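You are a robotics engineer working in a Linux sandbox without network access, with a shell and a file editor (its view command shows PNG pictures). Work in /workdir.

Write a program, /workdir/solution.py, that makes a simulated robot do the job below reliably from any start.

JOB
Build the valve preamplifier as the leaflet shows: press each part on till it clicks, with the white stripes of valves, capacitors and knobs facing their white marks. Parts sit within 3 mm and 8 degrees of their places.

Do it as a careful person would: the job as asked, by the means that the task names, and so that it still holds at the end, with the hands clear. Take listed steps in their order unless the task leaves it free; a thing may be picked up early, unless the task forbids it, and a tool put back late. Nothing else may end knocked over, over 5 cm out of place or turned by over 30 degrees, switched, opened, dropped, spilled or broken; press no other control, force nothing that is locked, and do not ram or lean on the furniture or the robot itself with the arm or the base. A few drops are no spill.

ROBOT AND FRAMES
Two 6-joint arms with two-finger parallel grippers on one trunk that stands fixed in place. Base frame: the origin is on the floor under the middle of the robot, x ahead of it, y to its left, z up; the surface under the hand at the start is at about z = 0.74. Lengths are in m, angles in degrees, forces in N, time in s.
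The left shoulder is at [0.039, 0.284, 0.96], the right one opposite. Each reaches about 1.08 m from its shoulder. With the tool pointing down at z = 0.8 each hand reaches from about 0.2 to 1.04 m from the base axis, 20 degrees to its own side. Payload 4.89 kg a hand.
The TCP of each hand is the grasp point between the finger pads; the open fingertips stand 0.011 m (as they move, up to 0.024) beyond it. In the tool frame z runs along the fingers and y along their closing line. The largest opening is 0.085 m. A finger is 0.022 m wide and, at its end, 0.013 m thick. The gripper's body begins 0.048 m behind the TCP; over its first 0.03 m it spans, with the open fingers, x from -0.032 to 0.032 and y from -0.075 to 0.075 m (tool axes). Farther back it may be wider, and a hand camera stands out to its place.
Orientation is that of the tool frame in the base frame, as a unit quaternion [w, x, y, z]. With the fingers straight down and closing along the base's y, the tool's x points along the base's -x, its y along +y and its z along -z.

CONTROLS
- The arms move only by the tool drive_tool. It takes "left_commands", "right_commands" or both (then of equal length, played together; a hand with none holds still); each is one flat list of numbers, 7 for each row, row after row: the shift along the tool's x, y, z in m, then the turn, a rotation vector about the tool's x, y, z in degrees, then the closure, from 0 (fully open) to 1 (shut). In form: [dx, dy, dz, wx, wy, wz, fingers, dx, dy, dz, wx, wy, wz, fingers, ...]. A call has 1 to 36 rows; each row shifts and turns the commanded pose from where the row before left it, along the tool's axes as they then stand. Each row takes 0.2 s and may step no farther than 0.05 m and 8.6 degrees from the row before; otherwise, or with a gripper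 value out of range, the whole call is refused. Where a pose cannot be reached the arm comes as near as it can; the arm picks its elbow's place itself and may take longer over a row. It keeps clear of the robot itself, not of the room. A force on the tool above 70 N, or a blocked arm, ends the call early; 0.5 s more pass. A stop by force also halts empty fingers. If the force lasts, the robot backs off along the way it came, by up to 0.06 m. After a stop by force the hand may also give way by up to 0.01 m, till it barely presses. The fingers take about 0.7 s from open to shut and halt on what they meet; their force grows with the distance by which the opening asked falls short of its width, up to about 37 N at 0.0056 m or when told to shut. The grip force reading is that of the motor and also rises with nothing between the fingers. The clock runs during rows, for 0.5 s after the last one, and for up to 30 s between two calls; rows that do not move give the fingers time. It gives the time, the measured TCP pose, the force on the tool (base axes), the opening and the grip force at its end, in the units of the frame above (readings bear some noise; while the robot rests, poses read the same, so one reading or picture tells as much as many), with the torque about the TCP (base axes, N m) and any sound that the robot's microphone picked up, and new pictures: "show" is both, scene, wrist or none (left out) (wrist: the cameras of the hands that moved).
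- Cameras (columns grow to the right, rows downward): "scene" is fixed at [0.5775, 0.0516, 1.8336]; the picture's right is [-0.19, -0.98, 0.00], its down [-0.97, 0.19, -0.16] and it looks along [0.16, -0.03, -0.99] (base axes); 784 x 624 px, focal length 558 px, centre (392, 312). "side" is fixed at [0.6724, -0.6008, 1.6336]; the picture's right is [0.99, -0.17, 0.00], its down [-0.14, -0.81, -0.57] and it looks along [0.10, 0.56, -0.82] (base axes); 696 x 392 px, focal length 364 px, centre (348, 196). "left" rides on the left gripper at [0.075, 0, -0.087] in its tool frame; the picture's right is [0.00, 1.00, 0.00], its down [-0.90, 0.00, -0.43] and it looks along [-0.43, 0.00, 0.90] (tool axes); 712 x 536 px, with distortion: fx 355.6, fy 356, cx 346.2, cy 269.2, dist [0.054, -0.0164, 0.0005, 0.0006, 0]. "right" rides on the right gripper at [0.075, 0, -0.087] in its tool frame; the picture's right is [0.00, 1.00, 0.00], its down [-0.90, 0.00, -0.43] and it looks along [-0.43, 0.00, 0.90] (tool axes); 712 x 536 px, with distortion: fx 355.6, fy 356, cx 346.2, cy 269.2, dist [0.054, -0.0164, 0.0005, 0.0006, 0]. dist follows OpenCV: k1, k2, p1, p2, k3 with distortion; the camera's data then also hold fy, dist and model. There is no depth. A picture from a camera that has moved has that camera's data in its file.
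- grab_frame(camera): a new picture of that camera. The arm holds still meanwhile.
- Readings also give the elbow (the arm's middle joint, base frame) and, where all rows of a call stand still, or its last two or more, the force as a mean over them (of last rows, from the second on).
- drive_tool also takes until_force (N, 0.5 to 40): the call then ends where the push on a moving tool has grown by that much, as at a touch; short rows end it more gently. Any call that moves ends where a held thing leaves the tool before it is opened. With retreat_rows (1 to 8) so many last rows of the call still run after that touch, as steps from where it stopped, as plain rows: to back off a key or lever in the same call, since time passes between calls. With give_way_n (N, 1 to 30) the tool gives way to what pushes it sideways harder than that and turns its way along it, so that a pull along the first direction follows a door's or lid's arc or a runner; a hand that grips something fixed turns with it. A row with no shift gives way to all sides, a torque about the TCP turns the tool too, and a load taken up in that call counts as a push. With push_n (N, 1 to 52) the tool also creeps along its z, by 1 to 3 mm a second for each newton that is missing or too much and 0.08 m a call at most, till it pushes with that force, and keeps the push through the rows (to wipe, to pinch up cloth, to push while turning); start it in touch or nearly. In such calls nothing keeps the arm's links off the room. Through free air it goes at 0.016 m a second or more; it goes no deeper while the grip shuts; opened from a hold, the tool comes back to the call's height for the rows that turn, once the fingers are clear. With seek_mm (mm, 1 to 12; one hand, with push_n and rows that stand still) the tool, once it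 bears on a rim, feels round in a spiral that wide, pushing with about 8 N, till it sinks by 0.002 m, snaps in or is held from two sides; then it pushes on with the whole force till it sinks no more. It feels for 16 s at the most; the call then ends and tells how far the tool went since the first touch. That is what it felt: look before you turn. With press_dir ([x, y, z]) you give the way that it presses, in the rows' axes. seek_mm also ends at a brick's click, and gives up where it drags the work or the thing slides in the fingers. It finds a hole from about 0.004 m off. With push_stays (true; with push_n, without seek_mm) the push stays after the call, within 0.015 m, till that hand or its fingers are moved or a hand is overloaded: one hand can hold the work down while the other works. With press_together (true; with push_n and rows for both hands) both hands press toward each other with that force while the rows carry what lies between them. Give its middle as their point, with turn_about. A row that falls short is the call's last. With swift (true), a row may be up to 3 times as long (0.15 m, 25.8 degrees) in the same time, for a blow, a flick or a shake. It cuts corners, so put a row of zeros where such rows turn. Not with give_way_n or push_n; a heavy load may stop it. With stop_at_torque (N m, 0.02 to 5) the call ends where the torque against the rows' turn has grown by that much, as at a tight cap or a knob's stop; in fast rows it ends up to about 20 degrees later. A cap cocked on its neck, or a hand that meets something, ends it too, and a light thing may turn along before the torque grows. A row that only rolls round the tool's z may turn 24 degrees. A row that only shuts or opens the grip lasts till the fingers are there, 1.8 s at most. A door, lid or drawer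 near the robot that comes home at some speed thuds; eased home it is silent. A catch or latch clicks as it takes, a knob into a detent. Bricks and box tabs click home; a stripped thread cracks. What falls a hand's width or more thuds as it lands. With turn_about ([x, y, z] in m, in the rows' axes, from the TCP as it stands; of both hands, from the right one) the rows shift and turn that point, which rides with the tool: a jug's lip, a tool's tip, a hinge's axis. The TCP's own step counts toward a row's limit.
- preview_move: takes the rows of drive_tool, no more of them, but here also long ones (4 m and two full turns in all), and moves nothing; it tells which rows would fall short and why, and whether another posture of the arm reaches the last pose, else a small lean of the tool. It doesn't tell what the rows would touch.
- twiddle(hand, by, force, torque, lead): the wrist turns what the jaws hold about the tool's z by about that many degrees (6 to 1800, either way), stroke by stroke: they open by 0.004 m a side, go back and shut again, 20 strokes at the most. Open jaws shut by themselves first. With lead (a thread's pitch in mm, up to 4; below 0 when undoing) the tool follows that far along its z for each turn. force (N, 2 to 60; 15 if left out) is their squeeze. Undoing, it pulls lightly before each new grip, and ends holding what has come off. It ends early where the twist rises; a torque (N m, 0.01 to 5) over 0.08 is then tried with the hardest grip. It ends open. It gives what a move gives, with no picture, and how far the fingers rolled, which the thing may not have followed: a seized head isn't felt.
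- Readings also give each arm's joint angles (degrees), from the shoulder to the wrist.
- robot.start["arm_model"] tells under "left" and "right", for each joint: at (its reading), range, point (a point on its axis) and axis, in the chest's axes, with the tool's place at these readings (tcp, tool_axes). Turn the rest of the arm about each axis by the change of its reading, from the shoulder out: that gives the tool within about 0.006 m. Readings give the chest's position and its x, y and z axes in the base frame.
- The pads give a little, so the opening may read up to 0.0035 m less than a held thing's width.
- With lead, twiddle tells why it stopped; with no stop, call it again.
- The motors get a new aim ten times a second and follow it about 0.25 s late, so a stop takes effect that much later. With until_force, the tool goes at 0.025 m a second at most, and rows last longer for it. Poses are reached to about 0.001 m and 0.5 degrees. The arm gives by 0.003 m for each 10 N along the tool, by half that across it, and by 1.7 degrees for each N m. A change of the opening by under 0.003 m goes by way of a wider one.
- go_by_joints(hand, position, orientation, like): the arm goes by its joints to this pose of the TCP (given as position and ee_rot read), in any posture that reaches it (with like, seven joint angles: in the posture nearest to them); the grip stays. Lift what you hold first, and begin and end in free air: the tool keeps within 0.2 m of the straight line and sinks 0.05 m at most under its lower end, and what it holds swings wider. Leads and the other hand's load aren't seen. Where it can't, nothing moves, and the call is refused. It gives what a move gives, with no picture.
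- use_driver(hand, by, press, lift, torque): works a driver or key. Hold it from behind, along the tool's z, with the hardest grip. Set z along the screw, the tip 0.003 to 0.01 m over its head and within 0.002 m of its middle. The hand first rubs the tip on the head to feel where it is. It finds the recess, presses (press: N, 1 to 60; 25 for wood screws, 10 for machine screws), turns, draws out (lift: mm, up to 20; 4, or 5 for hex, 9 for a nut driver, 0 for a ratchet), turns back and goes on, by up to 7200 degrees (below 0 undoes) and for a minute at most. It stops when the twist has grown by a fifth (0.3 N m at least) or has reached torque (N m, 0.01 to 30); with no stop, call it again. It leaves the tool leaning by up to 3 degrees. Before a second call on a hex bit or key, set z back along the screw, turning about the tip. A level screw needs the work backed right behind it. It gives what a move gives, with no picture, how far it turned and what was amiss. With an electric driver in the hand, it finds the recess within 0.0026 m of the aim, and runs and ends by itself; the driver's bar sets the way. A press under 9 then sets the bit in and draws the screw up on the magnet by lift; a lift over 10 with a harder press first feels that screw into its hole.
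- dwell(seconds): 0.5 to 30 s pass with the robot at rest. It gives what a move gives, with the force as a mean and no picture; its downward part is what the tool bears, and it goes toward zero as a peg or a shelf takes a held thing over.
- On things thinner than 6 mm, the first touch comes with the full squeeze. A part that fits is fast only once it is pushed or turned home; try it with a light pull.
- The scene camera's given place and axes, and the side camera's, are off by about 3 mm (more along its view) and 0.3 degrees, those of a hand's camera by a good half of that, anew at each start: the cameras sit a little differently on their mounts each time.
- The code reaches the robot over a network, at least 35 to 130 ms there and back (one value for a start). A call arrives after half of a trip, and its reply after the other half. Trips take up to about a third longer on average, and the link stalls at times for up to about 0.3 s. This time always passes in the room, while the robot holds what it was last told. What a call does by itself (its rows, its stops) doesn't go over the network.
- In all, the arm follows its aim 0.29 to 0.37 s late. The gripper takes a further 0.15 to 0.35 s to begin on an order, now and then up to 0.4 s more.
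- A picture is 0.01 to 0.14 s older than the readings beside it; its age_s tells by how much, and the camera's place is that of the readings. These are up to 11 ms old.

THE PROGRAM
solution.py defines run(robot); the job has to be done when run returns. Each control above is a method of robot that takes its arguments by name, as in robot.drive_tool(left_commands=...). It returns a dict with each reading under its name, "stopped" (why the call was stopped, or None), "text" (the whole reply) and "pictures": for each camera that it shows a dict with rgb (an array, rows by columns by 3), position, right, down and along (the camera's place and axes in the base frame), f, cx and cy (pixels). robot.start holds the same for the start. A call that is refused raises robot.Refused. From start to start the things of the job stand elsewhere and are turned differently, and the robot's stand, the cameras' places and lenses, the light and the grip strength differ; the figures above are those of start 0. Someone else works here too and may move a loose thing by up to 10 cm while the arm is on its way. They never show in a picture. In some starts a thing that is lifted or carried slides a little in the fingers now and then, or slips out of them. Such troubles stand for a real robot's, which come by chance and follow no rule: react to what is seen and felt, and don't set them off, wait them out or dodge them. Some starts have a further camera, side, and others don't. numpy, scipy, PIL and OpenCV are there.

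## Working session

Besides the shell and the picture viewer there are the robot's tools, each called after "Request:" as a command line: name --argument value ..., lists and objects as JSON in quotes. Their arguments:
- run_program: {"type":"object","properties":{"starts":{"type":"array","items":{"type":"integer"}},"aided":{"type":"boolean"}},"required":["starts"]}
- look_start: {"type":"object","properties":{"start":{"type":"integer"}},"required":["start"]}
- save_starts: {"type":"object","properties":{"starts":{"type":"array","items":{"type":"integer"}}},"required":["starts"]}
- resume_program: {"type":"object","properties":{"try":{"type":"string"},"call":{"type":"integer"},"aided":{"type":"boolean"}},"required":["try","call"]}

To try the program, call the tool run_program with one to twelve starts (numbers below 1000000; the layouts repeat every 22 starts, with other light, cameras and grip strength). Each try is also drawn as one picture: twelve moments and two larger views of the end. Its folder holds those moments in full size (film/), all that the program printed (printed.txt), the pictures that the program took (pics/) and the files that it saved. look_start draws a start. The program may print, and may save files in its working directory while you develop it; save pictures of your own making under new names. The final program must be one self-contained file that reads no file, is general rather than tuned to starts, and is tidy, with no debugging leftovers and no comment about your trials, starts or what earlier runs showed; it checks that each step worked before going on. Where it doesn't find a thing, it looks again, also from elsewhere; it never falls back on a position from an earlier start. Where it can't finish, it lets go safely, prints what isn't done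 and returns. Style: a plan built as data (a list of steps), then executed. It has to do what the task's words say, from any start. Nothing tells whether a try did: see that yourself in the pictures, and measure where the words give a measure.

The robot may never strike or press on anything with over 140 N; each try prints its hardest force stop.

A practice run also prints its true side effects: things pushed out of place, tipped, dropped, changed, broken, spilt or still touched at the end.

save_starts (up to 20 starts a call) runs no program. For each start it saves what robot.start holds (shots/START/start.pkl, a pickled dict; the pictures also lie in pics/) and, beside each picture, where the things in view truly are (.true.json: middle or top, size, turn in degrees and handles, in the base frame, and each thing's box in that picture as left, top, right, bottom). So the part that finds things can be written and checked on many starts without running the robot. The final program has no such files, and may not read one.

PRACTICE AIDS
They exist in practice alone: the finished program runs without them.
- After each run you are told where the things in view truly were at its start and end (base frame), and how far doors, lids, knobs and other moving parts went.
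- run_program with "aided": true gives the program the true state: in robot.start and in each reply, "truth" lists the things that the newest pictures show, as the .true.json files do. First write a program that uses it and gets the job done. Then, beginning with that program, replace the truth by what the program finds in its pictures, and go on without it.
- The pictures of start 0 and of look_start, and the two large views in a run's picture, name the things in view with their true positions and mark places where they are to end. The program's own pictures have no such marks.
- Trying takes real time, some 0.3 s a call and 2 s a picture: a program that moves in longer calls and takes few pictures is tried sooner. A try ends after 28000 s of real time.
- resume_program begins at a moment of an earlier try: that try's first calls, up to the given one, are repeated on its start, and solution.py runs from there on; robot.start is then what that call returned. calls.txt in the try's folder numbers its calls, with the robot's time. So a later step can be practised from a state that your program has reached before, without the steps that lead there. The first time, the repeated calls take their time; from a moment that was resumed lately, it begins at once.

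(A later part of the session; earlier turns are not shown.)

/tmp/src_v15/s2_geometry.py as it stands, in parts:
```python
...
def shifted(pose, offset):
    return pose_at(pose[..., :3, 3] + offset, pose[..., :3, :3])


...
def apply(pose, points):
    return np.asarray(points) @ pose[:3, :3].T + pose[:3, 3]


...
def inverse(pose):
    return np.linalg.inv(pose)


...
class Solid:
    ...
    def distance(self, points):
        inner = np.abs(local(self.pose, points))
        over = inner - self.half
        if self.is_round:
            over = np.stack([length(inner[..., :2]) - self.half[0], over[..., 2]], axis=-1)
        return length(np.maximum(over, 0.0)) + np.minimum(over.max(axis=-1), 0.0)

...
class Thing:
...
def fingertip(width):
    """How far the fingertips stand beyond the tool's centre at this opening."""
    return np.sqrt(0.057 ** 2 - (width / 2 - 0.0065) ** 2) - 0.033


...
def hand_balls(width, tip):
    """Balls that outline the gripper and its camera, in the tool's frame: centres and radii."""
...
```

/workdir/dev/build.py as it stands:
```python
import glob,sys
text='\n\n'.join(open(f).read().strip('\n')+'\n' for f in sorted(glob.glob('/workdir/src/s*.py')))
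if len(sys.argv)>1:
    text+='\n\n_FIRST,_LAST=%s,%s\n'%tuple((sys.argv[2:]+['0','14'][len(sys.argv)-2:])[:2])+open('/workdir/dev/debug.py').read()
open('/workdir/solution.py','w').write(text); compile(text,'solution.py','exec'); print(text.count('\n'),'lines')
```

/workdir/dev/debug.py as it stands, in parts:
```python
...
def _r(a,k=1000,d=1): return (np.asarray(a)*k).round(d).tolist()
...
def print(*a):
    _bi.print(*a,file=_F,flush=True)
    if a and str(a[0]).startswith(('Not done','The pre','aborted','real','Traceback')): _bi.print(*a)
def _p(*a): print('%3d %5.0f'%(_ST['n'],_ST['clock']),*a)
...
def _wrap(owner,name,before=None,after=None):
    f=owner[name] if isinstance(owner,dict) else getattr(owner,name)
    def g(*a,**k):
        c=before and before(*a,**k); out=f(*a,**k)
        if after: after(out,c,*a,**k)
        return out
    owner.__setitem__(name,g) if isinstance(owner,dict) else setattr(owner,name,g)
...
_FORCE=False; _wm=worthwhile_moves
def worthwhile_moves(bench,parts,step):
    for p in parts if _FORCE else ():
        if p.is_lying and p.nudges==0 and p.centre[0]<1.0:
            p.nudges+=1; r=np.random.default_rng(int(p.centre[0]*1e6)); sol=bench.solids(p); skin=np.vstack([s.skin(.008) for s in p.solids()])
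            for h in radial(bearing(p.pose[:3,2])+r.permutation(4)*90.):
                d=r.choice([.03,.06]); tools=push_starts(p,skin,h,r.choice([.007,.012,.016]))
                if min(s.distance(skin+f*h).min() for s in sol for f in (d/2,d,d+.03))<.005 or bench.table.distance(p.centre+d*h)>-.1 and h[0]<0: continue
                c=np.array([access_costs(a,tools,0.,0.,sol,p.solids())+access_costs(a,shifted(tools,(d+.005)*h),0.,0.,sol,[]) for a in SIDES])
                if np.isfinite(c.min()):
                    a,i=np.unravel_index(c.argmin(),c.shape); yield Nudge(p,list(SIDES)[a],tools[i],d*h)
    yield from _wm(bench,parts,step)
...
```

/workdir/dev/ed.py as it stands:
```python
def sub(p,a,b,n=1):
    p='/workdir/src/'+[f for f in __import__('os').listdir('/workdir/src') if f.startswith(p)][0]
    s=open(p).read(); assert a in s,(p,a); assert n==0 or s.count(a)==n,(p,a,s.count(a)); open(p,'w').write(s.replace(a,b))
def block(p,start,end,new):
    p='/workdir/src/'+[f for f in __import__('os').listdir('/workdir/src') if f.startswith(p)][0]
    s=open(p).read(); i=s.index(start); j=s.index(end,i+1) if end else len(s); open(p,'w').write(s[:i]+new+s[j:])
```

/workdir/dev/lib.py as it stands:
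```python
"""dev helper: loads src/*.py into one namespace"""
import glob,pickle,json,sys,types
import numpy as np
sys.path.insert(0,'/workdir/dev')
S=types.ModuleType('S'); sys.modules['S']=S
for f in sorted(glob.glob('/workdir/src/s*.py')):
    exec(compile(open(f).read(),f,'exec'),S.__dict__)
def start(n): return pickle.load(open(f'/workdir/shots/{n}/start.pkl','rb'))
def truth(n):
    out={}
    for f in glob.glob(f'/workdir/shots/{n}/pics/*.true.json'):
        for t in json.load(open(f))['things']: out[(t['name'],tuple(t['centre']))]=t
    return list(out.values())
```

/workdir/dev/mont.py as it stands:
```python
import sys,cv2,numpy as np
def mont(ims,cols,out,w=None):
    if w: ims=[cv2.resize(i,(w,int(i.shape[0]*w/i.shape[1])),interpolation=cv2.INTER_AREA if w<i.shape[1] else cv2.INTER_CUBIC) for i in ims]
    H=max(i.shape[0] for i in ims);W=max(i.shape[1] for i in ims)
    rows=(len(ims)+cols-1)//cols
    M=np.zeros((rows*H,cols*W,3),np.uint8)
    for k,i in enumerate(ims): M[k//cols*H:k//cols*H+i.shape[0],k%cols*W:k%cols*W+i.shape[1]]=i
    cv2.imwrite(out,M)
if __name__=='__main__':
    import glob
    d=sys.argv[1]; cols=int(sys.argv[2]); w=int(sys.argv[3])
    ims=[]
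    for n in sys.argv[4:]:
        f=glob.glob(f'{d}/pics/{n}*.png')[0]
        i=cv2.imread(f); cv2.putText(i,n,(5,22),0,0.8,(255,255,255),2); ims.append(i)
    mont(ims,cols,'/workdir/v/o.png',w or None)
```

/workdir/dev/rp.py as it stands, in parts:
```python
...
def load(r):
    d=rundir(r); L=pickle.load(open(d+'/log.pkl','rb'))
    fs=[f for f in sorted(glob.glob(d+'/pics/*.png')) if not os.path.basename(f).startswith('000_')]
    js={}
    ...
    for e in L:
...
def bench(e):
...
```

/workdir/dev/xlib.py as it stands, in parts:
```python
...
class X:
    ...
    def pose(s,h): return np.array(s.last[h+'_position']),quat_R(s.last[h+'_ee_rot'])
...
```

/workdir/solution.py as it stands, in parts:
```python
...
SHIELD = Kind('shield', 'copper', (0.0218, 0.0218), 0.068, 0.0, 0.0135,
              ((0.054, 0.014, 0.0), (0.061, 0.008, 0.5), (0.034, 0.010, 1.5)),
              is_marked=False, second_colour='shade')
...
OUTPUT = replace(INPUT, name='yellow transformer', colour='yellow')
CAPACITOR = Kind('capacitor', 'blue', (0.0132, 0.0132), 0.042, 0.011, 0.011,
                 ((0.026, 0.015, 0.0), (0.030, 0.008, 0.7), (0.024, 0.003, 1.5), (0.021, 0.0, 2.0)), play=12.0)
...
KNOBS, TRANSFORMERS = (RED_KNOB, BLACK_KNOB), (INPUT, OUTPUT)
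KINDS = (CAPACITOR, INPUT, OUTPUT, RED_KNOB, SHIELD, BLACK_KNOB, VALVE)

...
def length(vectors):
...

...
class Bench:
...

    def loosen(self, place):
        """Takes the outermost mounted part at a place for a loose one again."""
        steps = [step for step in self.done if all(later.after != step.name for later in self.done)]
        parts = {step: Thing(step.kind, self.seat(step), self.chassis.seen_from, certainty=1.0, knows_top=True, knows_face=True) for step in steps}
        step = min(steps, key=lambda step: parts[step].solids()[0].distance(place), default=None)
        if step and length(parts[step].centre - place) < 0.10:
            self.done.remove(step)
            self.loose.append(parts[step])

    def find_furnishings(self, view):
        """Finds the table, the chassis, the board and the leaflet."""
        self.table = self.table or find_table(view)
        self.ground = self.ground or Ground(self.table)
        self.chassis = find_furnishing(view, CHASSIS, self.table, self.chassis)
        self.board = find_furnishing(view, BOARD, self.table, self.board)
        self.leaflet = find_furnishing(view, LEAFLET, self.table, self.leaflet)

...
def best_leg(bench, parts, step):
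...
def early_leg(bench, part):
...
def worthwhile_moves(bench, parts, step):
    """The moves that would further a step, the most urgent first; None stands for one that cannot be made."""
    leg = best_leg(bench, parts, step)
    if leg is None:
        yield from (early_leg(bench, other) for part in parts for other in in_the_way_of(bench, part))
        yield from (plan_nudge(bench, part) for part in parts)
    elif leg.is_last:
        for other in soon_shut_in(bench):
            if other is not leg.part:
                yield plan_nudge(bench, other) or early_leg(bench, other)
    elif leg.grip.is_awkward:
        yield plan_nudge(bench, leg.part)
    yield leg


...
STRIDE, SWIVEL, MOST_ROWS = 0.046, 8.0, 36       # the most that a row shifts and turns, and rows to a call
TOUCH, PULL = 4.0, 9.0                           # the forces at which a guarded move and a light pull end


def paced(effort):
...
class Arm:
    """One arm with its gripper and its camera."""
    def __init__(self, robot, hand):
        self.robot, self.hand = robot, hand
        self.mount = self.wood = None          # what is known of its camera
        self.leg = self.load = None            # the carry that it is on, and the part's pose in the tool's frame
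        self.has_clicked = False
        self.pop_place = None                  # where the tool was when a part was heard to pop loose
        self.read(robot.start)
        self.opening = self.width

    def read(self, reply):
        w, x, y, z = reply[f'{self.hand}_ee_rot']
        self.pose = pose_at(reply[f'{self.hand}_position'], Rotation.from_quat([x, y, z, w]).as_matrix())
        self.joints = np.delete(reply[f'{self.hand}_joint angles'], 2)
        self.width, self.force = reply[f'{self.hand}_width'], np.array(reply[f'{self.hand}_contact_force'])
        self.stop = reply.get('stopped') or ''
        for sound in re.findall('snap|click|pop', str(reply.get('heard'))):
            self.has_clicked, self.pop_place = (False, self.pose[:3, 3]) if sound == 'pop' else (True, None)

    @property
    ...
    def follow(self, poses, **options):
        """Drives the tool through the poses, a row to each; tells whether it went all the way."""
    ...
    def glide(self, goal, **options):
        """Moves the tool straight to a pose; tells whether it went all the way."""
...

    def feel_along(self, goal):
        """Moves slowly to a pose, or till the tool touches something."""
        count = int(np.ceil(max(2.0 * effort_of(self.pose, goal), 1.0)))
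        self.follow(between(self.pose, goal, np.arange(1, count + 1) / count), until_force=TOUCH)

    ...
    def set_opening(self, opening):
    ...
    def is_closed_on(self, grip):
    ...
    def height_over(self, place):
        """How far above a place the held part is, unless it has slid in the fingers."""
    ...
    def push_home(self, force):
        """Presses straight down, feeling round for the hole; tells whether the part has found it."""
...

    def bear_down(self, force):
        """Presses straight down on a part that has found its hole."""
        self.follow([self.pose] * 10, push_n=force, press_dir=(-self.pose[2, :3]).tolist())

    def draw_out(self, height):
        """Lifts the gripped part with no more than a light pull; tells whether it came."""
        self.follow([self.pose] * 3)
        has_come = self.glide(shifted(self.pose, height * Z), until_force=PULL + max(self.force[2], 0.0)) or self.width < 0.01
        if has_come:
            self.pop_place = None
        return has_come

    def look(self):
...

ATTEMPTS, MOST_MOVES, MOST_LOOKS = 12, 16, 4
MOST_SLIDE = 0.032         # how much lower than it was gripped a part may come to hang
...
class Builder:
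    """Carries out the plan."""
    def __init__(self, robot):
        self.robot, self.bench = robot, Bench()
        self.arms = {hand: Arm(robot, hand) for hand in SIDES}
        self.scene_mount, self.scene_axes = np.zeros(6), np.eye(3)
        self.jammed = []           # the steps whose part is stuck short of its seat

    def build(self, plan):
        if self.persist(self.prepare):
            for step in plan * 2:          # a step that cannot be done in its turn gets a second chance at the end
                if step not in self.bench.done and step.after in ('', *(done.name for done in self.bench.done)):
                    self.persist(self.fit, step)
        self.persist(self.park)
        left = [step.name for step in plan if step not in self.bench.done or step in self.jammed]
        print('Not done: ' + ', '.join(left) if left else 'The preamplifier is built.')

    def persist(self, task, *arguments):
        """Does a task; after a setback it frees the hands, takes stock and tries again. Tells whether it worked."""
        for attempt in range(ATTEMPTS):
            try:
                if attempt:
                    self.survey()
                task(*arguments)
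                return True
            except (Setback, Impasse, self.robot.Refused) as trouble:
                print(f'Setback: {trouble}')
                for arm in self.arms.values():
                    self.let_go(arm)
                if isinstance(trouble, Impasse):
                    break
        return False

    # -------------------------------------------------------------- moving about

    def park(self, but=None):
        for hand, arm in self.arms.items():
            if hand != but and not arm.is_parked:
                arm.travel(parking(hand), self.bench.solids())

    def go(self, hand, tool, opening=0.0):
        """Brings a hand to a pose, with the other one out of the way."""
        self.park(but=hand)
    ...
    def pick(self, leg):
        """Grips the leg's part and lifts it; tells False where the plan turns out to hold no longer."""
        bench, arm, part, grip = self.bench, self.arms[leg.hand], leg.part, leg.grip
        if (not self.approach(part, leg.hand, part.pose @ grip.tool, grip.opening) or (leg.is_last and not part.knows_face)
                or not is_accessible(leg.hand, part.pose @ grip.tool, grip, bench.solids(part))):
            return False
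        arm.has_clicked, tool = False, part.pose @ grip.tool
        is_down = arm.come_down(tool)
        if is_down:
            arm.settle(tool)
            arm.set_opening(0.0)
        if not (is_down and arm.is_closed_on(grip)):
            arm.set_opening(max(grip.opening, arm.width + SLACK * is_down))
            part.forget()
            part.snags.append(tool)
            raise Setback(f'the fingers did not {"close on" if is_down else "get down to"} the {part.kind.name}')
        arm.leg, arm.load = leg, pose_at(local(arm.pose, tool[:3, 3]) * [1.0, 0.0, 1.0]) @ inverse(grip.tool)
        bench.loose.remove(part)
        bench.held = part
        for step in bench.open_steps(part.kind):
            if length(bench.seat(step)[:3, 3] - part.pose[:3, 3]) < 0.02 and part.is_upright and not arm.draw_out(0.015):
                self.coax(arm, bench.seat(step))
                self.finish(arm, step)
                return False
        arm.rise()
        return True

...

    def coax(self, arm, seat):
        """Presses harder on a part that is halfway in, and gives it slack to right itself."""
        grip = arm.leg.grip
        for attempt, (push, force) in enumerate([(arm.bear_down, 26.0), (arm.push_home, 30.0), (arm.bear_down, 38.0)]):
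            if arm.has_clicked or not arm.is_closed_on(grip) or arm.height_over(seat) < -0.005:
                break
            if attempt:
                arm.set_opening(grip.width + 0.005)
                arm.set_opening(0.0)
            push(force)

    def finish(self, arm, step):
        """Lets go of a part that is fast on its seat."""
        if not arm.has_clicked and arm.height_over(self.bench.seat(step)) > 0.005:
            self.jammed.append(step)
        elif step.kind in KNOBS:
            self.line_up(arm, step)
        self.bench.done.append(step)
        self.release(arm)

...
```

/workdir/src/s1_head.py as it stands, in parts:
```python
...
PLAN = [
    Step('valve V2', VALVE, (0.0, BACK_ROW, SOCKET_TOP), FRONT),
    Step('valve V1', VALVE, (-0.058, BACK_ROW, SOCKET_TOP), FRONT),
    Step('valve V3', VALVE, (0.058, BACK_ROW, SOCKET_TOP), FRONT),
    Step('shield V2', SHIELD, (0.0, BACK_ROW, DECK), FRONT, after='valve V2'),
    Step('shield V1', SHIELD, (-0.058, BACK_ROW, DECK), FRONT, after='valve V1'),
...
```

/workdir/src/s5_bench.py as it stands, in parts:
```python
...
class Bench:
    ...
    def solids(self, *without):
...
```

Request:
run_program --starts '[155,157,163,175]' --aided true

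```text
start 155: the program ran to its end; ended at 1040 s after 395 calls; force stops 0; side effects: none; picture: runs/019_start155/film.png
truly, at the start (base frame, m): preamp chassis middle [0.8, 0.07, 0.774], turned -90.0 degrees; valve middle [0.759, 0.469, 0.78], turned 38.0 degrees; valve shield middle [0.802, -0.261, 0.774], turned 87.0 degrees; valve middle [0.763, 0.284, 0.785], turned -117.0 degrees; valve shield middle [0.923, -0.327, 0.774], turned -145.0 degrees; valve middle [0.656, 0.006, 0.78], turned 119.0 degrees; valve shield middle [0.953, 0.069, 0.774], turned 165.0 degrees; transformer middle [0.845, 0.354, 0.779], turned -84.0 degrees; transformer middle [0.662, 0.206, 0.774], turned -96.0 degrees; capacitor middle [0.907, 0.509, 0.754], turned 148.0 degrees; capacitor middle [0.674, 0.14, 0.754], turned 133.0 degrees; large knob middle [0.672, -0.145, 0.75], turned 96.0 degrees; small knob middle [0.669, -0.22, 0.75], turned 166.0 degrees; small knob middle [0.9, -0.191, 0.75], turned -71.0 degrees; large knob middle [0.938, -0.032, 0.75], turned 88.0 degrees; valve board middle [0.799, 0.319, 0.748], turned -92.0 degrees
truly, at the end (base frame, m): preamp chassis middle [0.8, 0.07, 0.774], turned -90.0 degrees; valve middle [0.852, 0.128, 0.838], turned -91.0 degrees; valve shield middle [0.852, 0.07, 0.828], turned 146.0 degrees; valve middle [0.852, 0.07, 0.838], turned -89.0 degrees; valve shield middle [0.852, 0.012, 0.828], turned -86.0 degrees; valve middle [0.852, 0.012, 0.838], turned -91.0 degrees; valve shield middle [0.852, 0.128, 0.828], turned 79.0 degrees; transformer middle [0.852, 0.188, 0.832], turned -90.0 degrees; transformer middle [0.852, -0.048, 0.832], turned -90.0 degrees; capacitor middle [0.796,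 0.158, 0.824], turned -90.0 degrees; capacitor middle [0.796, -0.018, 0.824], turned -90.0 degrees; large knob middle [0.744, 0.182, 0.807], turned -90.0 degrees; small knob middle [0.744, 0.03, 0.807], turned -90.0 degrees; small knob middle [0.744, 0.11, 0.807], turned -90.0 degrees; large knob middle [0.744, -0.042, 0.807], turned -91.0 degrees
The preamplifier is built.
real 1188 in robot calls 986 pictures 70

start 157: the program ran to its end; ended at 968 s after 406 calls; force stops 0; side effects: none; picture: runs/019_start157/film.png
truly, at the start (base frame, m): preamp chassis middle [0.799, 0.032, 0.774], turned -91.0 degrees; valve middle [0.669, 0.134, 0.78], turned 137.0 degrees; valve shield middle [0.719, -0.307, 0.774], turned -43.0 degrees; valve middle [0.781, 0.246, 0.785], turned -116.0 degrees; valve shield middle [0.948, -0.21, 0.774], turned 82.0 degrees; valve middle [0.636, 0.217, 0.78], turned 134.0 degrees; valve shield middle [1.041, -0.288, 0.774], turned 60.0 degrees; transformer middle [0.939, 0.089, 0.774], turned -147.0 degrees; transformer middle [0.924, 0.243, 0.779], turned -97.0 degrees; capacitor middle [0.632, 0.003, 0.753], turned -63.0 degrees; capacitor middle [0.669, 0.451, 0.754], turned -14.0 degrees; large knob middle [0.896, -0.343, 0.75], turned 100.0 degrees; small knob middle [0.642, -0.236, 0.75], turned -147.0 degrees; small knob middle [0.892, -0.218, 0.75], turned -14.0 degrees; large knob middle [0.72, -0.165, 0.75], turned -51.0 degrees
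truly, at the end (base frame, m): preamp chassis middle [0.798, 0.031, 0.774], turned -91.0 degrees; valve middle [0.852, 0.088, 0.838], turned -93.0 degrees; valve shield middle [0.85, 0.03, 0.828], turned 15.0 degrees; valve middle [0.85, 0.03, 0.838], turned -90.0 degrees; valve shield middle [0.852, 0.088, 0.828], turned 136.0 degrees; valve middle [0.849, -0.028, 0.838], turned -91.0 degrees; valve shield middle [0.849, -0.028, 0.828], turned 118.0 degrees; transformer middle [0.853, 0.148, 0.832], turned 89.0 degrees; transformer middle [0.847, -0.088, 0.832], turned -91.0 degrees; capacitor middle [0.792, -0.057, 0.824], turned -91.0 degrees; capacitor middle [0.797, 0.119, 0.824], turned -91.0 degrees; large knob middle [0.74, -0.079, 0.807], turned -91.0 degrees; small knob middle [0.743, 0.073, 0.807], turned -93.0 degrees; small knob middle [0.741, -0.007, 0.807], turned -92.0 degrees; large knob middle [0.745, 0.145, 0.807], turned -92.0 degrees
The preamplifier is built.
real 1149 in robot calls 986 pictures 70

start 163: the program ran to its end; ended at 917 s after 380 calls; force stops 0; side effects: none; picture: runs/019_start163/film.png
truly, at the start (base frame, m): preamp chassis middle [0.856, -0.133, 0.774], turned -1.0 degrees; valve middle [0.652, -0.106, 0.78], turned -37.0 degrees; valve shield middle [0.747, -0.453, 0.774], turned 70.0 degrees; valve middle [0.812, 0.236, 0.78], turned 123.0 degrees; valve shield middle [0.967, -0.513, 0.774], turned 17.0 degrees; valve middle [0.659, -0.241, 0.78], turned -152.0 degrees; valve shield middle [0.821, -0.289, 0.774], turned 45.0 degrees; transformer middle [0.831, 0.147, 0.779], turned -77.0 degrees; transformer middle [0.727, 0.28, 0.774], turned -22.0 degrees; capacitor middle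 [0.621, -0.053, 0.753], turned -56.0 degrees; capacitor middle [1.011, 0.146, 0.754], turned -24.0 degrees; large knob middle [0.948, -0.402, 0.75], turned -17.0 degrees; small knob middle [0.748, -0.333, 0.75], turned -161.0 degrees; small knob middle [0.683, -0.302, 0.75], turned 152.0 degrees; large knob middle [0.8, -0.548, 0.75], turned 120.0 degrees; valve board middle [0.789, 0.107, 0.748], turned -85.0 degrees
truly, at the end (base frame, m): preamp chassis middle [0.856, -0.133, 0.774], turned -1.0 degrees; valve middle [0.857, -0.081, 0.838], turned -1.0 degrees; valve shield middle [0.799, -0.08, 0.828], turned 98.0 degrees; valve middle [0.799, -0.08, 0.838], turned 0.0 degrees; valve shield middle [0.915, -0.082, 0.828], turned 45.0 degrees; valve middle [0.915, -0.082, 0.838], turned -1.0 degrees; valve shield middle [0.857, -0.081, 0.828], turned 60.0 degrees; transformer middle [0.739, -0.079, 0.832], turned -1.0 degrees; transformer middle [0.975, -0.083, 0.832], turned 179.0 degrees; capacitor middle [0.768, -0.135, 0.824], turned -1.0 degrees; capacitor middle [0.944, -0.137, 0.824], turned -1.0 degrees; large knob middle [0.743, -0.187, 0.807], turned 0.0 degrees; small knob middle [0.815, -0.188, 0.807], turned 0.0 degrees; small knob middle [0.895, -0.189, 0.807], turned -2.0 degrees; large knob middle [0.967, -0.191, 0.807], turned 0.0 degrees
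The preamplifier is built.
real 1094 in robot calls 948 pictures 74

start 175: the program ran to its end; ended at 950 s after 382 calls; force stops 0; side effects: none; picture: runs/019_start175/film.png
truly, at the start (base frame, m): preamp chassis middle [0.835, -0.039, 0.774], turned 34.0 degrees; valve middle [0.634, 0.267, 0.78], turned 111.0 degrees; valve shield middle [0.917, -0.265, 0.774], turned -78.0 degrees; valve middle [0.914, 0.338, 0.78], turned 20.0 degrees; valve shield middle [0.721, -0.257, 0.774], turned -154.0 degrees; valve middle [0.631, 0.203, 0.78], turned 110.0 degrees; valve shield middle [0.861, -0.406, 0.774], turned 14.0 degrees; transformer middle [0.987, 0.184, 0.774], turned -83.0 degrees; transformer middle [0.918, 0.184, 0.779], turned -96.0 degrees; capacitor middle [0.644, 0.374, 0.754], turned -101.0 degrees; capacitor middle [0.714, 0.344, 0.754], turned 77.0 degrees; large knob middle [0.648, -0.243, 0.75], turned 12.0 degrees; small knob middle [0.822, -0.232, 0.75], turned 153.0 degrees; small knob middle [0.628, -0.131, 0.75], turned 109.0 degrees; large knob middle [0.747, -0.365, 0.75], turned -145.0 degrees; valve board middle [0.81, 0.22, 0.748], turned -90.0 degrees
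truly, at the end (base frame, m): preamp chassis middle [0.835, -0.039, 0.774], turned 34.0 degrees; valve middle [0.758, -0.029, 0.838], turned 35.0 degrees; valve shield middle [0.806, 0.004, 0.828], turned -60.0 degrees; valve middle [0.853, 0.036, 0.838], turned 34.0 degrees; valve shield middle [0.758, -0.029, 0.828], turned -135.0 degrees; valve middle [0.806, 0.004, 0.838], turned 35.0 degrees; valve shield middle [0.854, 0.036, 0.828], turned 48.0 degrees; transformer middle [0.708, -0.062, 0.832], turned 34.0 degrees; transformer middle [0.904, 0.069, 0.832], turned 34.0 degrees; capacitor middle [0.764, -0.092, 0.824], turned 34.0 degrees; capacitor middle [0.91, 0.007, 0.824], turned 34.0 degrees; large knob middle [0.773, -0.148, 0.807], turned 35.0 degrees; small knob middle [0.899, -0.064, 0.807], turned 33.0 degrees; small knob middle [0.833, -0.108, 0.807], turned 34.0 degrees; large knob middle [0.959, -0.024, 0.807], turned 35.0 degrees
The preamplifier is built.
real 1180 in robot calls 1010 pictures 78
```

```bash
cd /workdir; grep -c BEAR runs/019*/log.txt; grep BEAR runs/019*/log.txt | grep False | cut -c1-150; for s in 155 157 163 175; do echo == $s; grep -v "BEAR\|chassis\|calib" runs/019_start$s/log.txt | awk '/LOOSENED/{c=7} /pop|Setback|thud/{if(c<1)c=1} c>0{print; c--}' | sed 's/  */ /g' | cut -c1-125 | head -44; done
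```

```text
runs/019_start155/log.txt:12
runs/019_start157/log.txt:14
runs/019_start163/log.txt:9
runs/019_start175/log.txt:12
runs/019_start155/log.txt: 88   243    BEAR [0.4, 0.0, -1.2] [-4.7  1.9 25.8] False 
runs/019_start155/log.txt: 95   269    BEAR [0.5, -0.5, -1.5] [-4.7 -0.8 23.9] False 
runs/019_start157/log.txt: 80   215    BEAR [0.3, -0.3, -0.1] [-3.8  2.3 26.5] False 
runs/019_start157/log.txt: 97   258    BEAR [0.3, 0.4, -0.1] [-3.2  0.2 25.7] False 
runs/019_start157/log.txt:112   298    BEAR [-0.6, 0.0, -0.2] [-4.5  0.1 26.4] False 
runs/019_start157/log.txt:311   763    BEAR [0.1, -0.1, -0.2] [-2.9  3.6 25.4] False 
runs/019_start163/log.txt:298   746    BEAR [0.2, 0.2, -2.6] [-2.8  0.8 23.5] False 
runs/019_start175/log.txt: 97   256    BEAR [-0.1, -0.3, -0.1] [-4.   3.3 25.1] False 
runs/019_start175/log.txt:180   462    BEAR [-0.2, 0.4, -0.5] [-3.9  3.6 22.6] False 
runs/019_start175/log.txt:242   618    BEAR [0.0, -0.1, -0.1] [-3.6  2.7 26. ] False 
runs/019_start175/log.txt:307   769    BEAR [0.3, -0.4, -0.3] [-2.1 -0.9 24.6] False 
== 155
120 338 LOOSENED ['valve V3']
120 338 valve V3: valve[0.85, 0.012, 0.843] right tilt 15 h 50 w 30 seat cost 0.4
129 365 draw out 0.015 False [-1. -1.5 6.9]
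130 368 r push F [-2.6, -4.8, 23.8] w 0.0279
133 379 r push ok F [-0.5, 0.4, 0.4] w 0.0282 [-0.0002, -0.0013, -0.0002]
136 385 r push F [-0.5, 4.1, 24.0] w 0.0295
136 385 seated [4.5, 2.2, -15.7]
150 420 LOOSENED ['shield V2']
150 420 shield V2: shield[0.851, 0.069, 0.829] left tilt 15 h 62 w 44 seat cost 0.2
161 450 l pop F [0.1, -0.8, -0.8] w 0.0432
161 450 draw out 0.015 True [ 0.1 -0.8 -0.8]
166 458 lowered 13.3 err[-1.0, 1.0, 1.0] yaw123 tilt0/0
167 461 l push snap F [2.8, 0.5, 13.9] w 0.0428
167 461 seated [1.1, 0.9, 0.0]
215 580 LOOSENED ['transformer INPUT']
215 580 transformer INPUT: green transformer[0.851, 0.188, 0.837] left tilt 0 h 45 w 37 seat cost 0.3
222 597 draw out 0.015 False [2.3 0. 0. ]
223 600 l push F [1.1, 1.0, 18.4] w 0.0379
223 600 seated [1.6, -0.1, -12.8]
225 603 transformer OUTPUT: yellow transformer[0.66, 0.205, 0.78] right tilt 15 h 44 w 37 seat cost 0.3
239 638 lowered 5.6 err[0.0, -1.0, -0.0] yaw0 tilt0/0
330 891 LOOSENED ['knob BASS']
330 891 knob BASS: red knob[0.743, 0.11, 0.807] left tilt 0 h 29 w 26 seat cost 0.1
338 915 l pop F [0.0, 0.5, -0.1] w 0.0256
338 915 draw out 0.015 True [ 0. 0.5 -0.1]
344 925 l the force on the tool changed by as much as was asked snap F [0.9, -0.7, 0.0] w 0.0256
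344 925 lowered -0.0 err[-1.0, 1.0, 0.0] yaw1 tilt0/1
345 925 seated [0.0, 0.1, 0.0]
== 157
146 380 r pop F [0.5, -0.3, 0.0] w 0.0524
147 382 LOOSENED ['shield V1']
147 382 shield V1: shield[0.851, 0.088, 0.829] left tilt 0 h 62 w 44 seat cost 0.2
153 404 l pop F [2.9, 0.8, 0.1] w 0.043
155 407 draw out 0.015 True [1. 0.3 0.1]
160 417 l the force on the tool changed by as much as was asked snap F [-0.6, -0.9, -1.2] w 0.043
160 417 lowered 0.1 err[1.0, -1.0, 1.0] yaw132 tilt0/0
160 417 seated [0.9, 0.5, 0.1]
179 460 LOOSENED ['shield V3']
179 460 shield V3: shield[0.848, -0.028, 0.829] right tilt 15 h 62 w 44 seat cost 0.2
184 474 r pop F [0.7, -0.4, -0.2] w 0.044
186 476 draw out 0.015 True [-0.2 0.1 -0.1]
193 488 r the force on the tool changed by as much as was asked snap F [1.4, -2.1, -0.8] w 0.0435
193 488 lowered 0.3 err[-1.0, -1.0, 1.0] yaw150 tilt0/0
193 488 seated [0.3, -1.1, 0.3]
230 572 LOOSENED ['transformer OUTPUT']
230 572 transformer OUTPUT: yellow transformer[0.846, -0.089, 0.837] right tilt 0 h 45 w 37 seat cost 0.3
241 600 draw out 0.015 False [0. 0.2 1.3]
242 603 r push F [-6.6, -1.8, 24.8] w 0.0379
245 618 r push ok F [-4.0, -1.7, 2.5] w 0.0377 [0.0001, -0.0002, -0.012]
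245 618 seated [1.9, 1.4, -13.9]
247 622 left capacitor: capacitor[0.671, 0.456, 0.753]L left tilt 60 h 34 w 26 seat cost 2.9
262 662 LOOSENED ['left capacitor']
262 662 left capacitor: capacitor[0.797, 0.119, 0.829] left tilt 0 h 35 w 26 seat cost 0.0
269 680 l pop F [0.2, -1.1, 0.3] w 0.0268
269 680 draw out 0.015 True [ 0.2 -1.1 0.3]
274 689 lowered 10.0 err[0.0, 0.0, 1.0] yaw-0 tilt0/0
275 692 l push snap F [-5.9, 5.5, 27.9] w 0.0268
275 692 seated [0.7, 1.6, 0.3]
385 929 LOOSENED ['knob LEVEL']
385 929 knob LEVEL: black knob[0.739, -0.08, 0.807] right tilt 0 h 28 w 34 seat cost 0.1
393 945 r pop F [0.2, -0.7, 0.0] w 0.0334
393 945 draw out 0.015 True [ 0.2 -0.7 0. ]
401 957 lowered 11.5 err[-1.0, 0.0, 1.0] yaw-1 tilt0/0
402 960 r push snap F [-8.2, -0.8, 25.0] w 0.0334
403 960 seated [-0.3, 0.2, 0.0]
== 163
144 372 LOOSENED ['shield V3']
144 372 shield V3: shield[0.915, -0.082, 0.829] right tilt 15 h 62 w 44 seat cost 0.1
153 389 r pop F [0.8, 0.3, -0.3] w 0.0436
153 389 draw out 0.015 True [ 0.8 0.3 -0.3]
160 400 r the force on the tool changed by as much as was asked snap F [-0.5, 1.0, -0.2] w 0.0436
160 400 lowered -0.0 err[-1.0, -0.0, 1.0] yaw-46 tilt0/0
160 400 seated [-0.0, 0.1, 0.0]
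192 478 LOOSENED ['transformer OUTPUT']
192 478 transformer OUTPUT: yellow transformer[0.975, -0.083, 0.838] right tilt 30 h 59 w 37 seat cost 0.8
199 504 draw out 0.015 False [-3.4 0.3 0.2]
200 507 r push F [-1.9, 0.9, 18.2] w 0.0376
200 507 seated [1.3, 0.3, -12.3]
202 511 left capacitor: capacitor[0.615, -0.055, 0.753]L right tilt 45 h 38 w 26 to [0.681, 0.136, 0.756] cost 6.2
215 539 lowered 1.2 err[0.0, 1.0, 1.0] yaw-5 tilt0/1
232 577 LOOSENED ['left capacitor']
232 577 left capacitor: capacitor[0.768, -0.136, 0.83] right tilt 0 h 35 w 26 seat cost 0.2
240 592 r pop F [-0.5, 0.4, 0.2] w 0.0268
240 592 draw out 0.015 True [-0.5 0.4 0.2]
246 603 lowered 5.3 err[1.0, -0.0, 0.0] yaw1 tilt1/0
247 605 r push snap F [-6.4, -2.3, 24.2] w 0.0268
247 605 seated [0.1, 1.2, 0.0]
362 881 LOOSENED ['knob LEVEL']
362 881 knob LEVEL: black knob[0.968, -0.191, 0.807] right tilt 30 h 30 w 34 seat cost 1.0
369 897 r pop F [-0.8, -0.4, 0.4] w 0.034
369 897 draw out 0.015 True [-0.8 -0.4 0.4]
376 909 r the force on the tool changed by as much as was asked snap F [0.9, 1.0, -0.8] w 0.034
376 909 lowered -0.3 err[-0.0, -1.0, -0.0] yaw-1 tilt0/0
377 909 seated [-0.2, 0.2, 0.0]
== 175
Setback: the shield has left the fingers
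151 394 LOOSENED ['shield V3']
151 394 shield V3: shield[0.853, 0.036, 0.829] right tilt 15 h 62 w 44 seat cost 0.1
156 407 r pop F [-0.3, -0.3, 0.2] w 0.0433
158 410 draw out 0.015 True [-0.3 0.4 -0.6]
163 420 r the force on the tool changed by as much as was asked snap F [3.2, 2.8, -1.7] w 0.0433
163 420 lowered 0.1 err[-0.0, -0.0, 1.0] yaw-14 tilt0/0
163 420 seated [0.9, 0.3, 0.1]
197 508 LOOSENED ['transformer OUTPUT']
197 508 transformer OUTPUT: yellow transformer[0.902, 0.068, 0.837] left tilt 15 h 44 w 37 seat cost 0.7
205 524 draw out 0.015 False [-1.3 -0.6 1.3]
206 527 l push F [-6.1, 3.3, 27.9] w 0.0382
209 541 l push ok F [0.2, -0.8, 2.8] w 0.0378 [-0.0004, -0.0003, -0.0007]
212 547 l push F [-8.1, 4.6, 36.4] w 0.0381
212 547 seated [1.8, 1.1, -8.9]
245 628 LOOSENED ['left capacitor']
245 628 left capacitor: capacitor[0.764, -0.093, 0.829] right tilt 0 h 35 w 26 seat cost 0.2
255 653 r pop F [0.6, 0.2, 0.0] w 0.0265
255 653 draw out 0.015 True [0.6 0.2 0. ]
261 662 lowered 10.1 err[-1.0, 0.0, -0.0] yaw1 tilt0/1
262 665 r push snap F [-8.0, 1.3, 25.6] w 0.0265
262 665 seated [-0.4, 1.2, 0.0]
Setback: the fingers did not close on the capacitor
366 914 LOOSENED ['knob LEVEL']
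366 914 knob LEVEL: black knob[0.959, -0.024, 0.807] right tilt 45 h 27 w 34 seat cost 1.8
372 930 r pop F [-0.6, 0.4, -1.0] w 0.0334
372 930 draw out 0.015 True [-0.6 0.4 -1. ]
377 938 lowered 11.8 err[-1.0, -1.0, 1.0] yaw-2 tilt0/0
378 941 r push snap F [-2.9, -2.5, 26.3] w 0.0334
379 941 seated [-0.0, -0.8, 0.0]
```

```bash
cd /workdir; awk '$1>=112 && $1<=196' runs/019_start157/log.txt | sed 's/  */ /g' | cut -c1-150; grep -h -A4 "shield V.: .*seat" runs/019*/log.txt | grep -A1 "BEAR" | grep -v "^--" | sed 's/  */ /g' | cut -c1-100;  grep -h -B3 -A1 "BEAR" runs/019*/log.txt | grep -A2 "w 0.04[23]" | sed 's/  */ /g' | cut -c1-100
```

```text
112 298 l push F [-4.5, 0.1, 26.4] w 0.028
112 298 BEAR [-0.6, 0.0, -0.2] [-4.5 0.1 26.4] False 
113 302 l push ok snap F [1.0, -0.6, 0.3] w 0.028 [-0.0016, 0.0024, -0.0108]
113 302 seated [-0.3, 2.8, 0.0]
115 305 shield V2: shield[0.718, -0.307, 0.774] right tilt 15 h 62 w 44 seat cost 0.1
127 335 chassis [-1.6, 1.7] -0.44 n 29
131 344 r the force on the tool changed by as much as was asked snap F [4.4, 0.9, -2.4] w 0.0441
131 344 lowered -0.9 err[-1.0, -1.0, 0.0] yaw133 tilt0/0
131 344 seated [1.0, -0.0, 0.0]
133 347 shield V1: shield[0.948, -0.212, 0.774] right tilt 15 h 62 w 44 seat cost 0.5
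144 375 lowered 7.2 err[-0.0, -1.0, 2.0] yaw12 tilt0/0
145 378 r push snap F [-0.9, 2.5, 17.2] w 0.0429
145 378 BEAR [-0.4, -0.4, -17.9] [-0.9 2.5 17.2] True 
145 378 seated [0.7, -0.9, 0.0]
146 380 r pop F [0.5, -0.3, 0.0] w 0.0524
147 382 LOOSENED ['shield V1']
147 382 shield V1: shield[0.851, 0.088, 0.829] left tilt 0 h 62 w 44 seat cost 0.2
153 404 l pop F [2.9, 0.8, 0.1] w 0.043
155 407 draw out 0.015 True [1. 0.3 0.1]
158 410 chassis [1.9, -1.4] 0.47 n 44
160 417 l the force on the tool changed by as much as was asked snap F [-0.6, -0.9, -1.2] w 0.043
160 417 lowered 0.1 err[1.0, -1.0, 1.0] yaw132 tilt0/0
160 417 seated [0.9, 0.5, 0.1]
162 420 shield V3: shield[1.04, -0.29, 0.774] right tilt 30 h 61 w 44 seat cost 0.3
173 448 chassis [-1.5, 1.5] -0.33 n 20
177 456 r the force on the tool changed by as much as was asked snap F [4.2, 1.1, -2.3] w 0.0433
177 456 lowered -0.7 err[-0.0, -1.0, -0.0] yaw30 tilt0/0
177 456 seated [1.4, -0.7, -0.0]
179 460 LOOSENED ['shield V3']
179 460 shield V3: shield[0.848, -0.028, 0.829] right tilt 15 h 62 w 44 seat cost 0.2
184 474 r pop F [0.7, -0.4, -0.2] w 0.044
186 476 draw out 0.015 True [-0.2 0.1 -0.1]
193 488 r the force on the tool changed by as much as was asked snap F [1.4, -2.1, -0.8] w 0.0435
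193 488 lowered 0.3 err[-1.0, -1.0, 1.0] yaw150 tilt0/0
193 488 seated [0.3, -1.1, 0.3]
195 491 transformer INPUT: green transformer[0.748, -0.414, 0.78] right tilt 45 h 57 w 37 seat cost 1.9
181 499 BEAR [1.8, 0.3, -27.8] [ 1.2 -0.9 15.5] True 
181 499 seated [2.1, 0.8, 0.0]
145 378 BEAR [-0.4, -0.4, -17.9] [-0.9 2.5 17.2] True 
145 378 seated [0.7, -0.9, 0.0]
167 461 l push snap F [2.8, 0.5, 13.9] w 0.0428
167 461 BEAR [1.3, 0.2, -29.0] [ 2.8 0.5 13.9] True 
167 461 seated [1.1, 0.9, 0.0]
--
181 499 l push snap F [1.2, -0.9, 15.5] w 0.0437
181 499 BEAR [1.8, 0.3, -27.8] [ 1.2 -0.9 15.5] True 
181 499 seated [2.1, 0.8, 0.0]
--
145 378 r push snap F [-0.9, 2.5, 17.2] w 0.0429
145 378 BEAR [-0.4, -0.4, -17.9] [-0.9 2.5 17.2] True 
145 378 seated [0.7, -0.9, 0.0]
```

```bash
cd /workdir; dev/dv <<'E'
from rp import *
for r,n0 in (((19,157),146),((18,155),134)):
    L=load(r); e=[e for n,e in L.items() if n<n0 and e['arm'] and e['arm']['load'] is not None][-1]; b=bench(e)
    seat=b.seat(S.PLAN[4]); tool=S.shifted(e['arm']['pose'],-S.HOVER*S.Z)
    print(r,e['n'],'tool in chassis frame'); print((S.inverse(b.chassis.pose)@tool).round(3))
    c,rad=S.hand_balls(0.053,round(S.fingertip(.0436),4)); P=S.apply(tool,c)
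    for st in b.done:
        print(st.name,'%.1f'%(1000*min((s.distance(P)-rad).min() for s in S.Thing(st.kind,b.seat(st)).solids())),end='; ')
    print()
E
```

```text
(19, 157) 142 tool in chassis frame
[[ 0.833 -0.505 -0.224 -0.057]
 [-0.489 -0.863  0.128  0.053]
 [-0.258  0.003 -0.966  0.117]
 [ 0.     0.     0.     1.   ]]
valve V2 9.7; valve V1 10.5; valve V3 46.2; shield V2 8.5; 
(18, 155) 127 tool in chassis frame
[[ 0.836 -0.262 -0.482 -0.052]
 [-0.227 -0.965  0.131  0.052]
 [-0.499  0.    -0.867  0.128]
 [ 0.     0.     0.     1.   ]]
valve V2 10.3; valve V1 10.2; valve V3 17.4; shield V2 13.0; 
```

```bash
cd /workdir; grep -n "def hand_balls" -A32 src/s2*; grep -n "def robot_balls" -A22 src/s2*; grep -n "def gripper_solids" -A14 src/s2*; grep -n "^class Solid" -A32 src/s2*
```

```text
307:def hand_balls(width, tip):
308-    """Balls that outline the gripper and its camera, in the tool's frame: centres and radii."""
309-    fingers = finger_solids(np.eye(4), width, tip)
310-    skin = np.vstack([solid.skin(0.008 if index % 5 < 2 else 0.015) for index, solid in enumerate(fingers)])
311-    skin = skin[np.min([solid.distance(skin) for solid in fingers], axis=0) > -0.001]
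312-    balls = [(*point, 0.0) for point in skin]
313-    for side in (-1.0, 1.0):
314-        balls += [(x, side * (0.070 - 0.0015 * n), -0.041 - 0.012 * n, 0.008)
315-                  for x in (-0.005, 0.005) for n in range(5)]
316-        balls += [(x, side * y, -0.060, 0.012) for x in (-0.010, 0.010) for y in (0.006, 0.018)]
317-        balls += [(x, side * 0.022, -0.080, 0.022) for x in (-0.012, 0.012)]
318-        balls += [(-0.043, side * 0.004, z, 0.017) for z in (-0.096, -0.112)]
319-    balls += [(0.0, 0.0, z, 0.041) for z in np.arange(-0.115, -0.29, -0.025)]
320-    balls += [(0.082, 0.0, -0.101, 0.023), (0.055, 0.0, -0.117, 0.012)]
321-    balls = np.array(balls)
322-    return balls[:, :3], balls[:, 3]
323-
324-
325-def arm_balls(hand, joints):
326-    """Balls along the forearm and the wrist, in the base frame: centres and radii."""
327-    corners = forward_kinematics(hand, joints)[1]
328-    shares = [(0, share) for share in np.linspace(0.0, 1.0, 7)] + [(1, -0.3), (1, 0.5), (1, 1.0), (2, -0.3), (2, 1.1)]
329-    centres = [corners[..., n, :] * (1 - share) + corners[..., n + 1, :] * share for n, share in shares]
330-    return np.stack(centres, axis=-2), np.full(len(shares), 0.055)
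331-
332-
333-def robot_balls(hand, tools, joints, width, tip=None):
334-    """Balls round the whole arm for each of the tool poses."""
335-    centres, radii = hand_balls(round(width, 3), round(fingertip(width) if tip is None else tip, 4))
336-    arm_centres, arm_radii = arm_balls(hand, joints)
337-    centres = centres @ np.swapaxes(tools[:, :3, :3], 1, 2) + tools[:, None, :3, 3]
338-    return np.concatenate([centres, arm_centres], axis=1), np.concatenate([radii, arm_radii])
339-
333:def robot_balls(hand, tools, joints, width, tip=None):
334-    """Balls round the whole arm for each of the tool poses."""
335-    centres, radii = hand_balls(round(width, 3), round(fingertip(width) if tip is None else tip, 4))
336-    arm_centres, arm_radii = arm_balls(hand, joints)
337-    centres = centres @ np.swapaxes(tools[:, :3, :3], 1, 2) + tools[:, None, :3, 3]
338-    return np.concatenate([centres, arm_centres], axis=1), np.concatenate([radii, arm_radii])
339-
340-
300:def gripper_solids(tool, width):
301-    """What of the gripper stands in its own camera's sight."""
302-    horns = [Solid(tool @ pose_at([0.0, side * (0.052 + 0.15 * width), 0.0]), (0.016, 0.014), -0.09, -0.03) for side in (-1, 1)]
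303-    return [*finger_solids(tool, width, fingertip(width) + 0.001), *horns, Solid(tool, (0.034, 0.040), -0.075, -0.058)]
304-
305-
306-@lru_cache(maxsize=None)
307-def hand_balls(width, tip):
308-    """Balls that outline the gripper and its camera, in the tool's frame: centres and radii."""
309-    fingers = finger_solids(np.eye(4), width, tip)
310-    skin = np.vstack([solid.skin(0.008 if index % 5 < 2 else 0.015) for index, solid in enumerate(fingers)])
311-    skin = skin[np.min([solid.distance(skin) for solid in fingers], axis=0) > -0.001]
312-    balls = [(*point, 0.0) for point in skin]
313-    for side in (-1.0, 1.0):
314-        balls += [(x, side * (0.070 - 0.0015 * n), -0.041 - 0.012 * n, 0.008)
87:class Solid:
88-    """A box, or a cylinder along its z, from z = low to z = high in the given frame."""
89-
90-    def __init__(self, frame, half, low, high, is_round=False):
91-        self.pose = frame @ pose_at([0.0, 0.0, (low + high) / 2])
92-        self.half = np.array([*half, (high - low) / 2])
93-        self.is_round = is_round
94-        self.centre = self.pose[:3, 3]
95-        self.extent = np.abs(self.pose[:3, :3]) @ self.half
96-
97-    def distance(self, points):
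98-        inner = np.abs(local(self.pose, points))
99-        over = inner - self.half
100-        if self.is_round:
101-            over = np.stack([length(inner[..., :2]) - self.half[0], over[..., 2]], axis=-1)
102-        return length(np.maximum(over, 0.0)) + np.minimum(over.max(axis=-1), 0.0)
103-
104-    def hides(self, eye, points):
105-        """Which points lie behind this solid, seen from the eye."""
106-        start = local(self.pose, eye)
107-        way = local(self.pose, points) - start + 1e-12
108-        near, far = (-self.half - start) / way, (self.half - start) / way
109-        enter, leave = np.minimum(near, far), np.maximum(near, far)
110-        if self.is_round:
111-            a, b = np.sum(way[..., :2] ** 2, axis=-1), way[..., :2] @ start[:2]
112-            root = np.sqrt(np.maximum(b * b - a * (start[:2] @ start[:2] - self.half[0] ** 2), 0.0))
113-            enter[..., :2], leave[..., :2] = ((-b - root) / a)[..., None], ((-b + root) / a)[..., None]
114-        enter, leave = enter.max(axis=-1), leave.min(axis=-1)
115-        return (enter < leave) & (leave > 0.0) & (enter < 1.0 - 0.002 / length(way))
116-
117-    def corners(self):
118-        return apply(self.pose, np.array(list(itertools.product((-1, 1), repeat=3))) * self.half)
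119-
```

```bash
cd /workdir; cat > /tmp/e.py <<'E'
import sys; sys.path.insert(0,'/workdir/dev')
from ed import *
sub('s7',"""        self.pop_place = None                  # where the tool was when a part was heard to pop loose
""","""        self.pops = []                         # the tool's pose and width each time that a part was heard to pop loose
""")
sub('s7',"""            self.has_clicked, self.pop_place = (False, self.pose[:3, 3]) if sound == 'pop' else (True, None)
""","""            self.has_clicked = sound != 'pop'
            if sound == 'pop':
                self.pops.append((self.pose, self.width))
""")
sub('s7',"""        has_come = self.glide(shifted(self.pose, height * Z), until_force=PULL + max(self.force[2], 0.0)) or self.width < 0.01
        if has_come:
            self.pop_place = None
        return has_come
""","""        return self.glide(shifted(self.pose, height * Z), until_force=PULL + max(self.force[2], 0.0)) or self.width < 0.01
""")
sub('s7',"TOUCH, PULL = 4.0, 9.0                           # the forces at which a guarded move and a light pull end\n",
"TOUCH, PULL = 4.0, 9.0                           # the forces at which a guarded move and a light pull end\nGIVE = 0.0003                                    # how far the arm gives for each newton\n")
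sub('s7',"def feel_along(self, goal):","def feel_along(self, goal, force=TOUCH):")
sub('s7',"/ count), until_force=TOUCH)","/ count), until_force=force)")
block('s7',"    def bear_down(","    def draw_out(",'''    def bear_down(self, force, depth):
        """Presses a part that has found its hole straight down, by no more than a depth."""
        self.feel_along(shifted(self.pose, -(depth + GIVE * force) * Z), force)

''')
block('s5',"    def loosen(","    def find_furnishings(",'''    def loosen(self, tool, width):
        """Counts the lightly latched parts round a hand as loose again; gives their steps."""
        centres, radii = hand_balls(round(width, 3), round(fingertip(width), 4))
        steps = []
        for step in [step for step in self.done if step.kind in LIGHTLY_LATCHED]:
            part = Thing(step.kind, self.seat(step), self.chassis.seen_from, certainty=1.0, knows_top=True, knows_face=True)
            if np.min(part.solids()[0].distance(apply(tool, centres)) - radii) < 0.012:
                self.done.remove(step)
                self.loose.append(part)
                steps.append(step)
        return steps

''')
sub('s1',"KINDS = (","LIGHTLY_LATCHED = (SHIELD, CAPACITOR, *KNOBS)\nKINDS = (")
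sub('s8',"""            for arm in self.arms.values():
                if arm.pop_place is not None:
                    self.bench.loosen(arm.pop_place)
                    arm.pop_place = None
""","")
block('s8',"    def build(","        self.persist(self.park)",'''    def build(self, plan):
        agenda = plan * 2 if self.persist(self.prepare) else []     # a step that fails in its turn gets a second chance
        while agenda:
            step = agenda.pop(0)
            if step not in self.bench.done and step.after in ('', *(done.name for done in self.bench.done)):
                self.persist(self.fit, step)
                agenda[:0] = self.popped_steps()
''')
sub('s8',"""    # -------------------------------------------------------------- moving about
""",'''    def popped_steps(self):
        """The steps to do again at once, since their part may be one that was heard to pop loose."""
        steps = []
        for arm in self.arms.values():
            while arm.pops:
                steps += self.bench.loosen(*arm.pops.pop())
        self.redone += steps
        return [step for step in steps if self.redone.count(step) <= MOST_REDOS]

    # -------------------------------------------------------------- moving about
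''')
sub('s8',"ATTEMPTS, MOST_MOVES, MOST_LOOKS = 12, 16, 4","ATTEMPTS, MOST_MOVES, MOST_LOOKS, MOST_REDOS = 12, 16, 4, 3")
sub('s8',"        self.jammed = []           # the steps whose part is stuck short of its seat\n","        self.jammed = []           # the steps whose part is stuck short of its seat\n        self.redone = []\n")
sub('s8',"""            if length(bench.seat(step)[:3, 3] - part.pose[:3, 3]) < 0.02 and part.is_upright and not arm.draw_out(0.015):
                self.coax(arm, bench.seat(step))
                self.finish(arm, step)
                return False
""","""            if length(bench.seat(step)[:3, 3] - part.pose[:3, 3]) < 0.02 and part.is_upright:
                has_come = arm.draw_out(0.015)
                arm.pops.clear()
                if not has_come:
                    self.coax(arm, bench.seat(step))
                    self.finish(arm, step)
                    return False
""")
block('s8',"    def coax(","    def finish(",'''    def coax(self, arm, seat):
        """Presses harder on a part that is halfway in, and gives it slack to right itself."""
        grip = arm.leg.grip
        for attempt, force in enumerate((22.0, 30.0, 34.0)):
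            if arm.has_clicked or not arm.is_closed_on(grip) or arm.height_over(seat) < -0.004:
                break
            if attempt:
                arm.set_opening(grip.width + 0.005)
                arm.set_opening(0.0)
            if attempt == 1:
                arm.push_home(force)
            else:
                arm.bear_down(force, arm.height_over(seat))

''')
sub('s6',"""    leg = best_leg(bench, parts, step)
    if leg is None:""","""    intruders = on_the_seat(bench, step)
    yield from (early_leg(bench, other) for other in intruders if other not in parts)
    parts = [part for part in parts if part in intruders] or parts
    leg = best_leg(bench, parts, step)
    if leg is None:""")
sub('s6',"def worthwhile_moves(",'''def on_the_seat(bench, step):
    """The loose parts that take up some of the room that a step's part needs."""
    skin = Thing(step.kind, bench.seat(step)).skin()
    return [part for part in bench.loose if part.solids()[0].distance(skin).min() < 0.002]


def worthwhile_moves(''')
E
python3 /tmp/e.py; sed -i "s/^_wrap(Bench,'loosen'.*/_wrap(Bench,'loosen',None,lambda o,c,*a:_p('   LOOSENED',[s.name for s in o]))/" dev/debug.py; cat >> dev/debug.py <<'E'
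_wrap(Arm,'bear_down',lambda a,*r:a.pose[:3,3].copy(),lambda o,c,a,f,d:_p('   bore down',f,'depth %.1f'%(1000*d),'went',_r(a.pose[:3,3]-c),a.force,a.has_clicked,bool(a.stop)))
E
python3 dev/build.py debug 0 8; cat >> solution.py <<'E'
_ph=Arm.push_home
def _t(a,f):
    if f==18.0:
        B=_ST['b']; st=min(PLAN,key=lambda s:length((B.bench.seat(s)-a.pose@a.load)[:3,3])+(s.kind is not a.leg.part.kind))
        a.bear_down(22.0,a.height_over(B.bench.seat(st))); z=a.pose[:3,3].copy(); a.follow([a.pose]*3); _p('   still',_r(a.pose[:3,3]-z),a.force)
        if a.has_clicked: return True
    return _ph(a,f)
Arm.push_home=_t
_fin=Builder.finish; _FK=set()
def _f(B,a,st):
    p=a.pose; _fin(B,a,st)
    if st.name not in _FK and st.name in ('shield V1','transformer OUTPUT'):
        _FK.add(st.name); a.pops.append((shifted(p,-.008*Z),a.width))
Builder.finish=_f
E
```

```text
2491 lines
```

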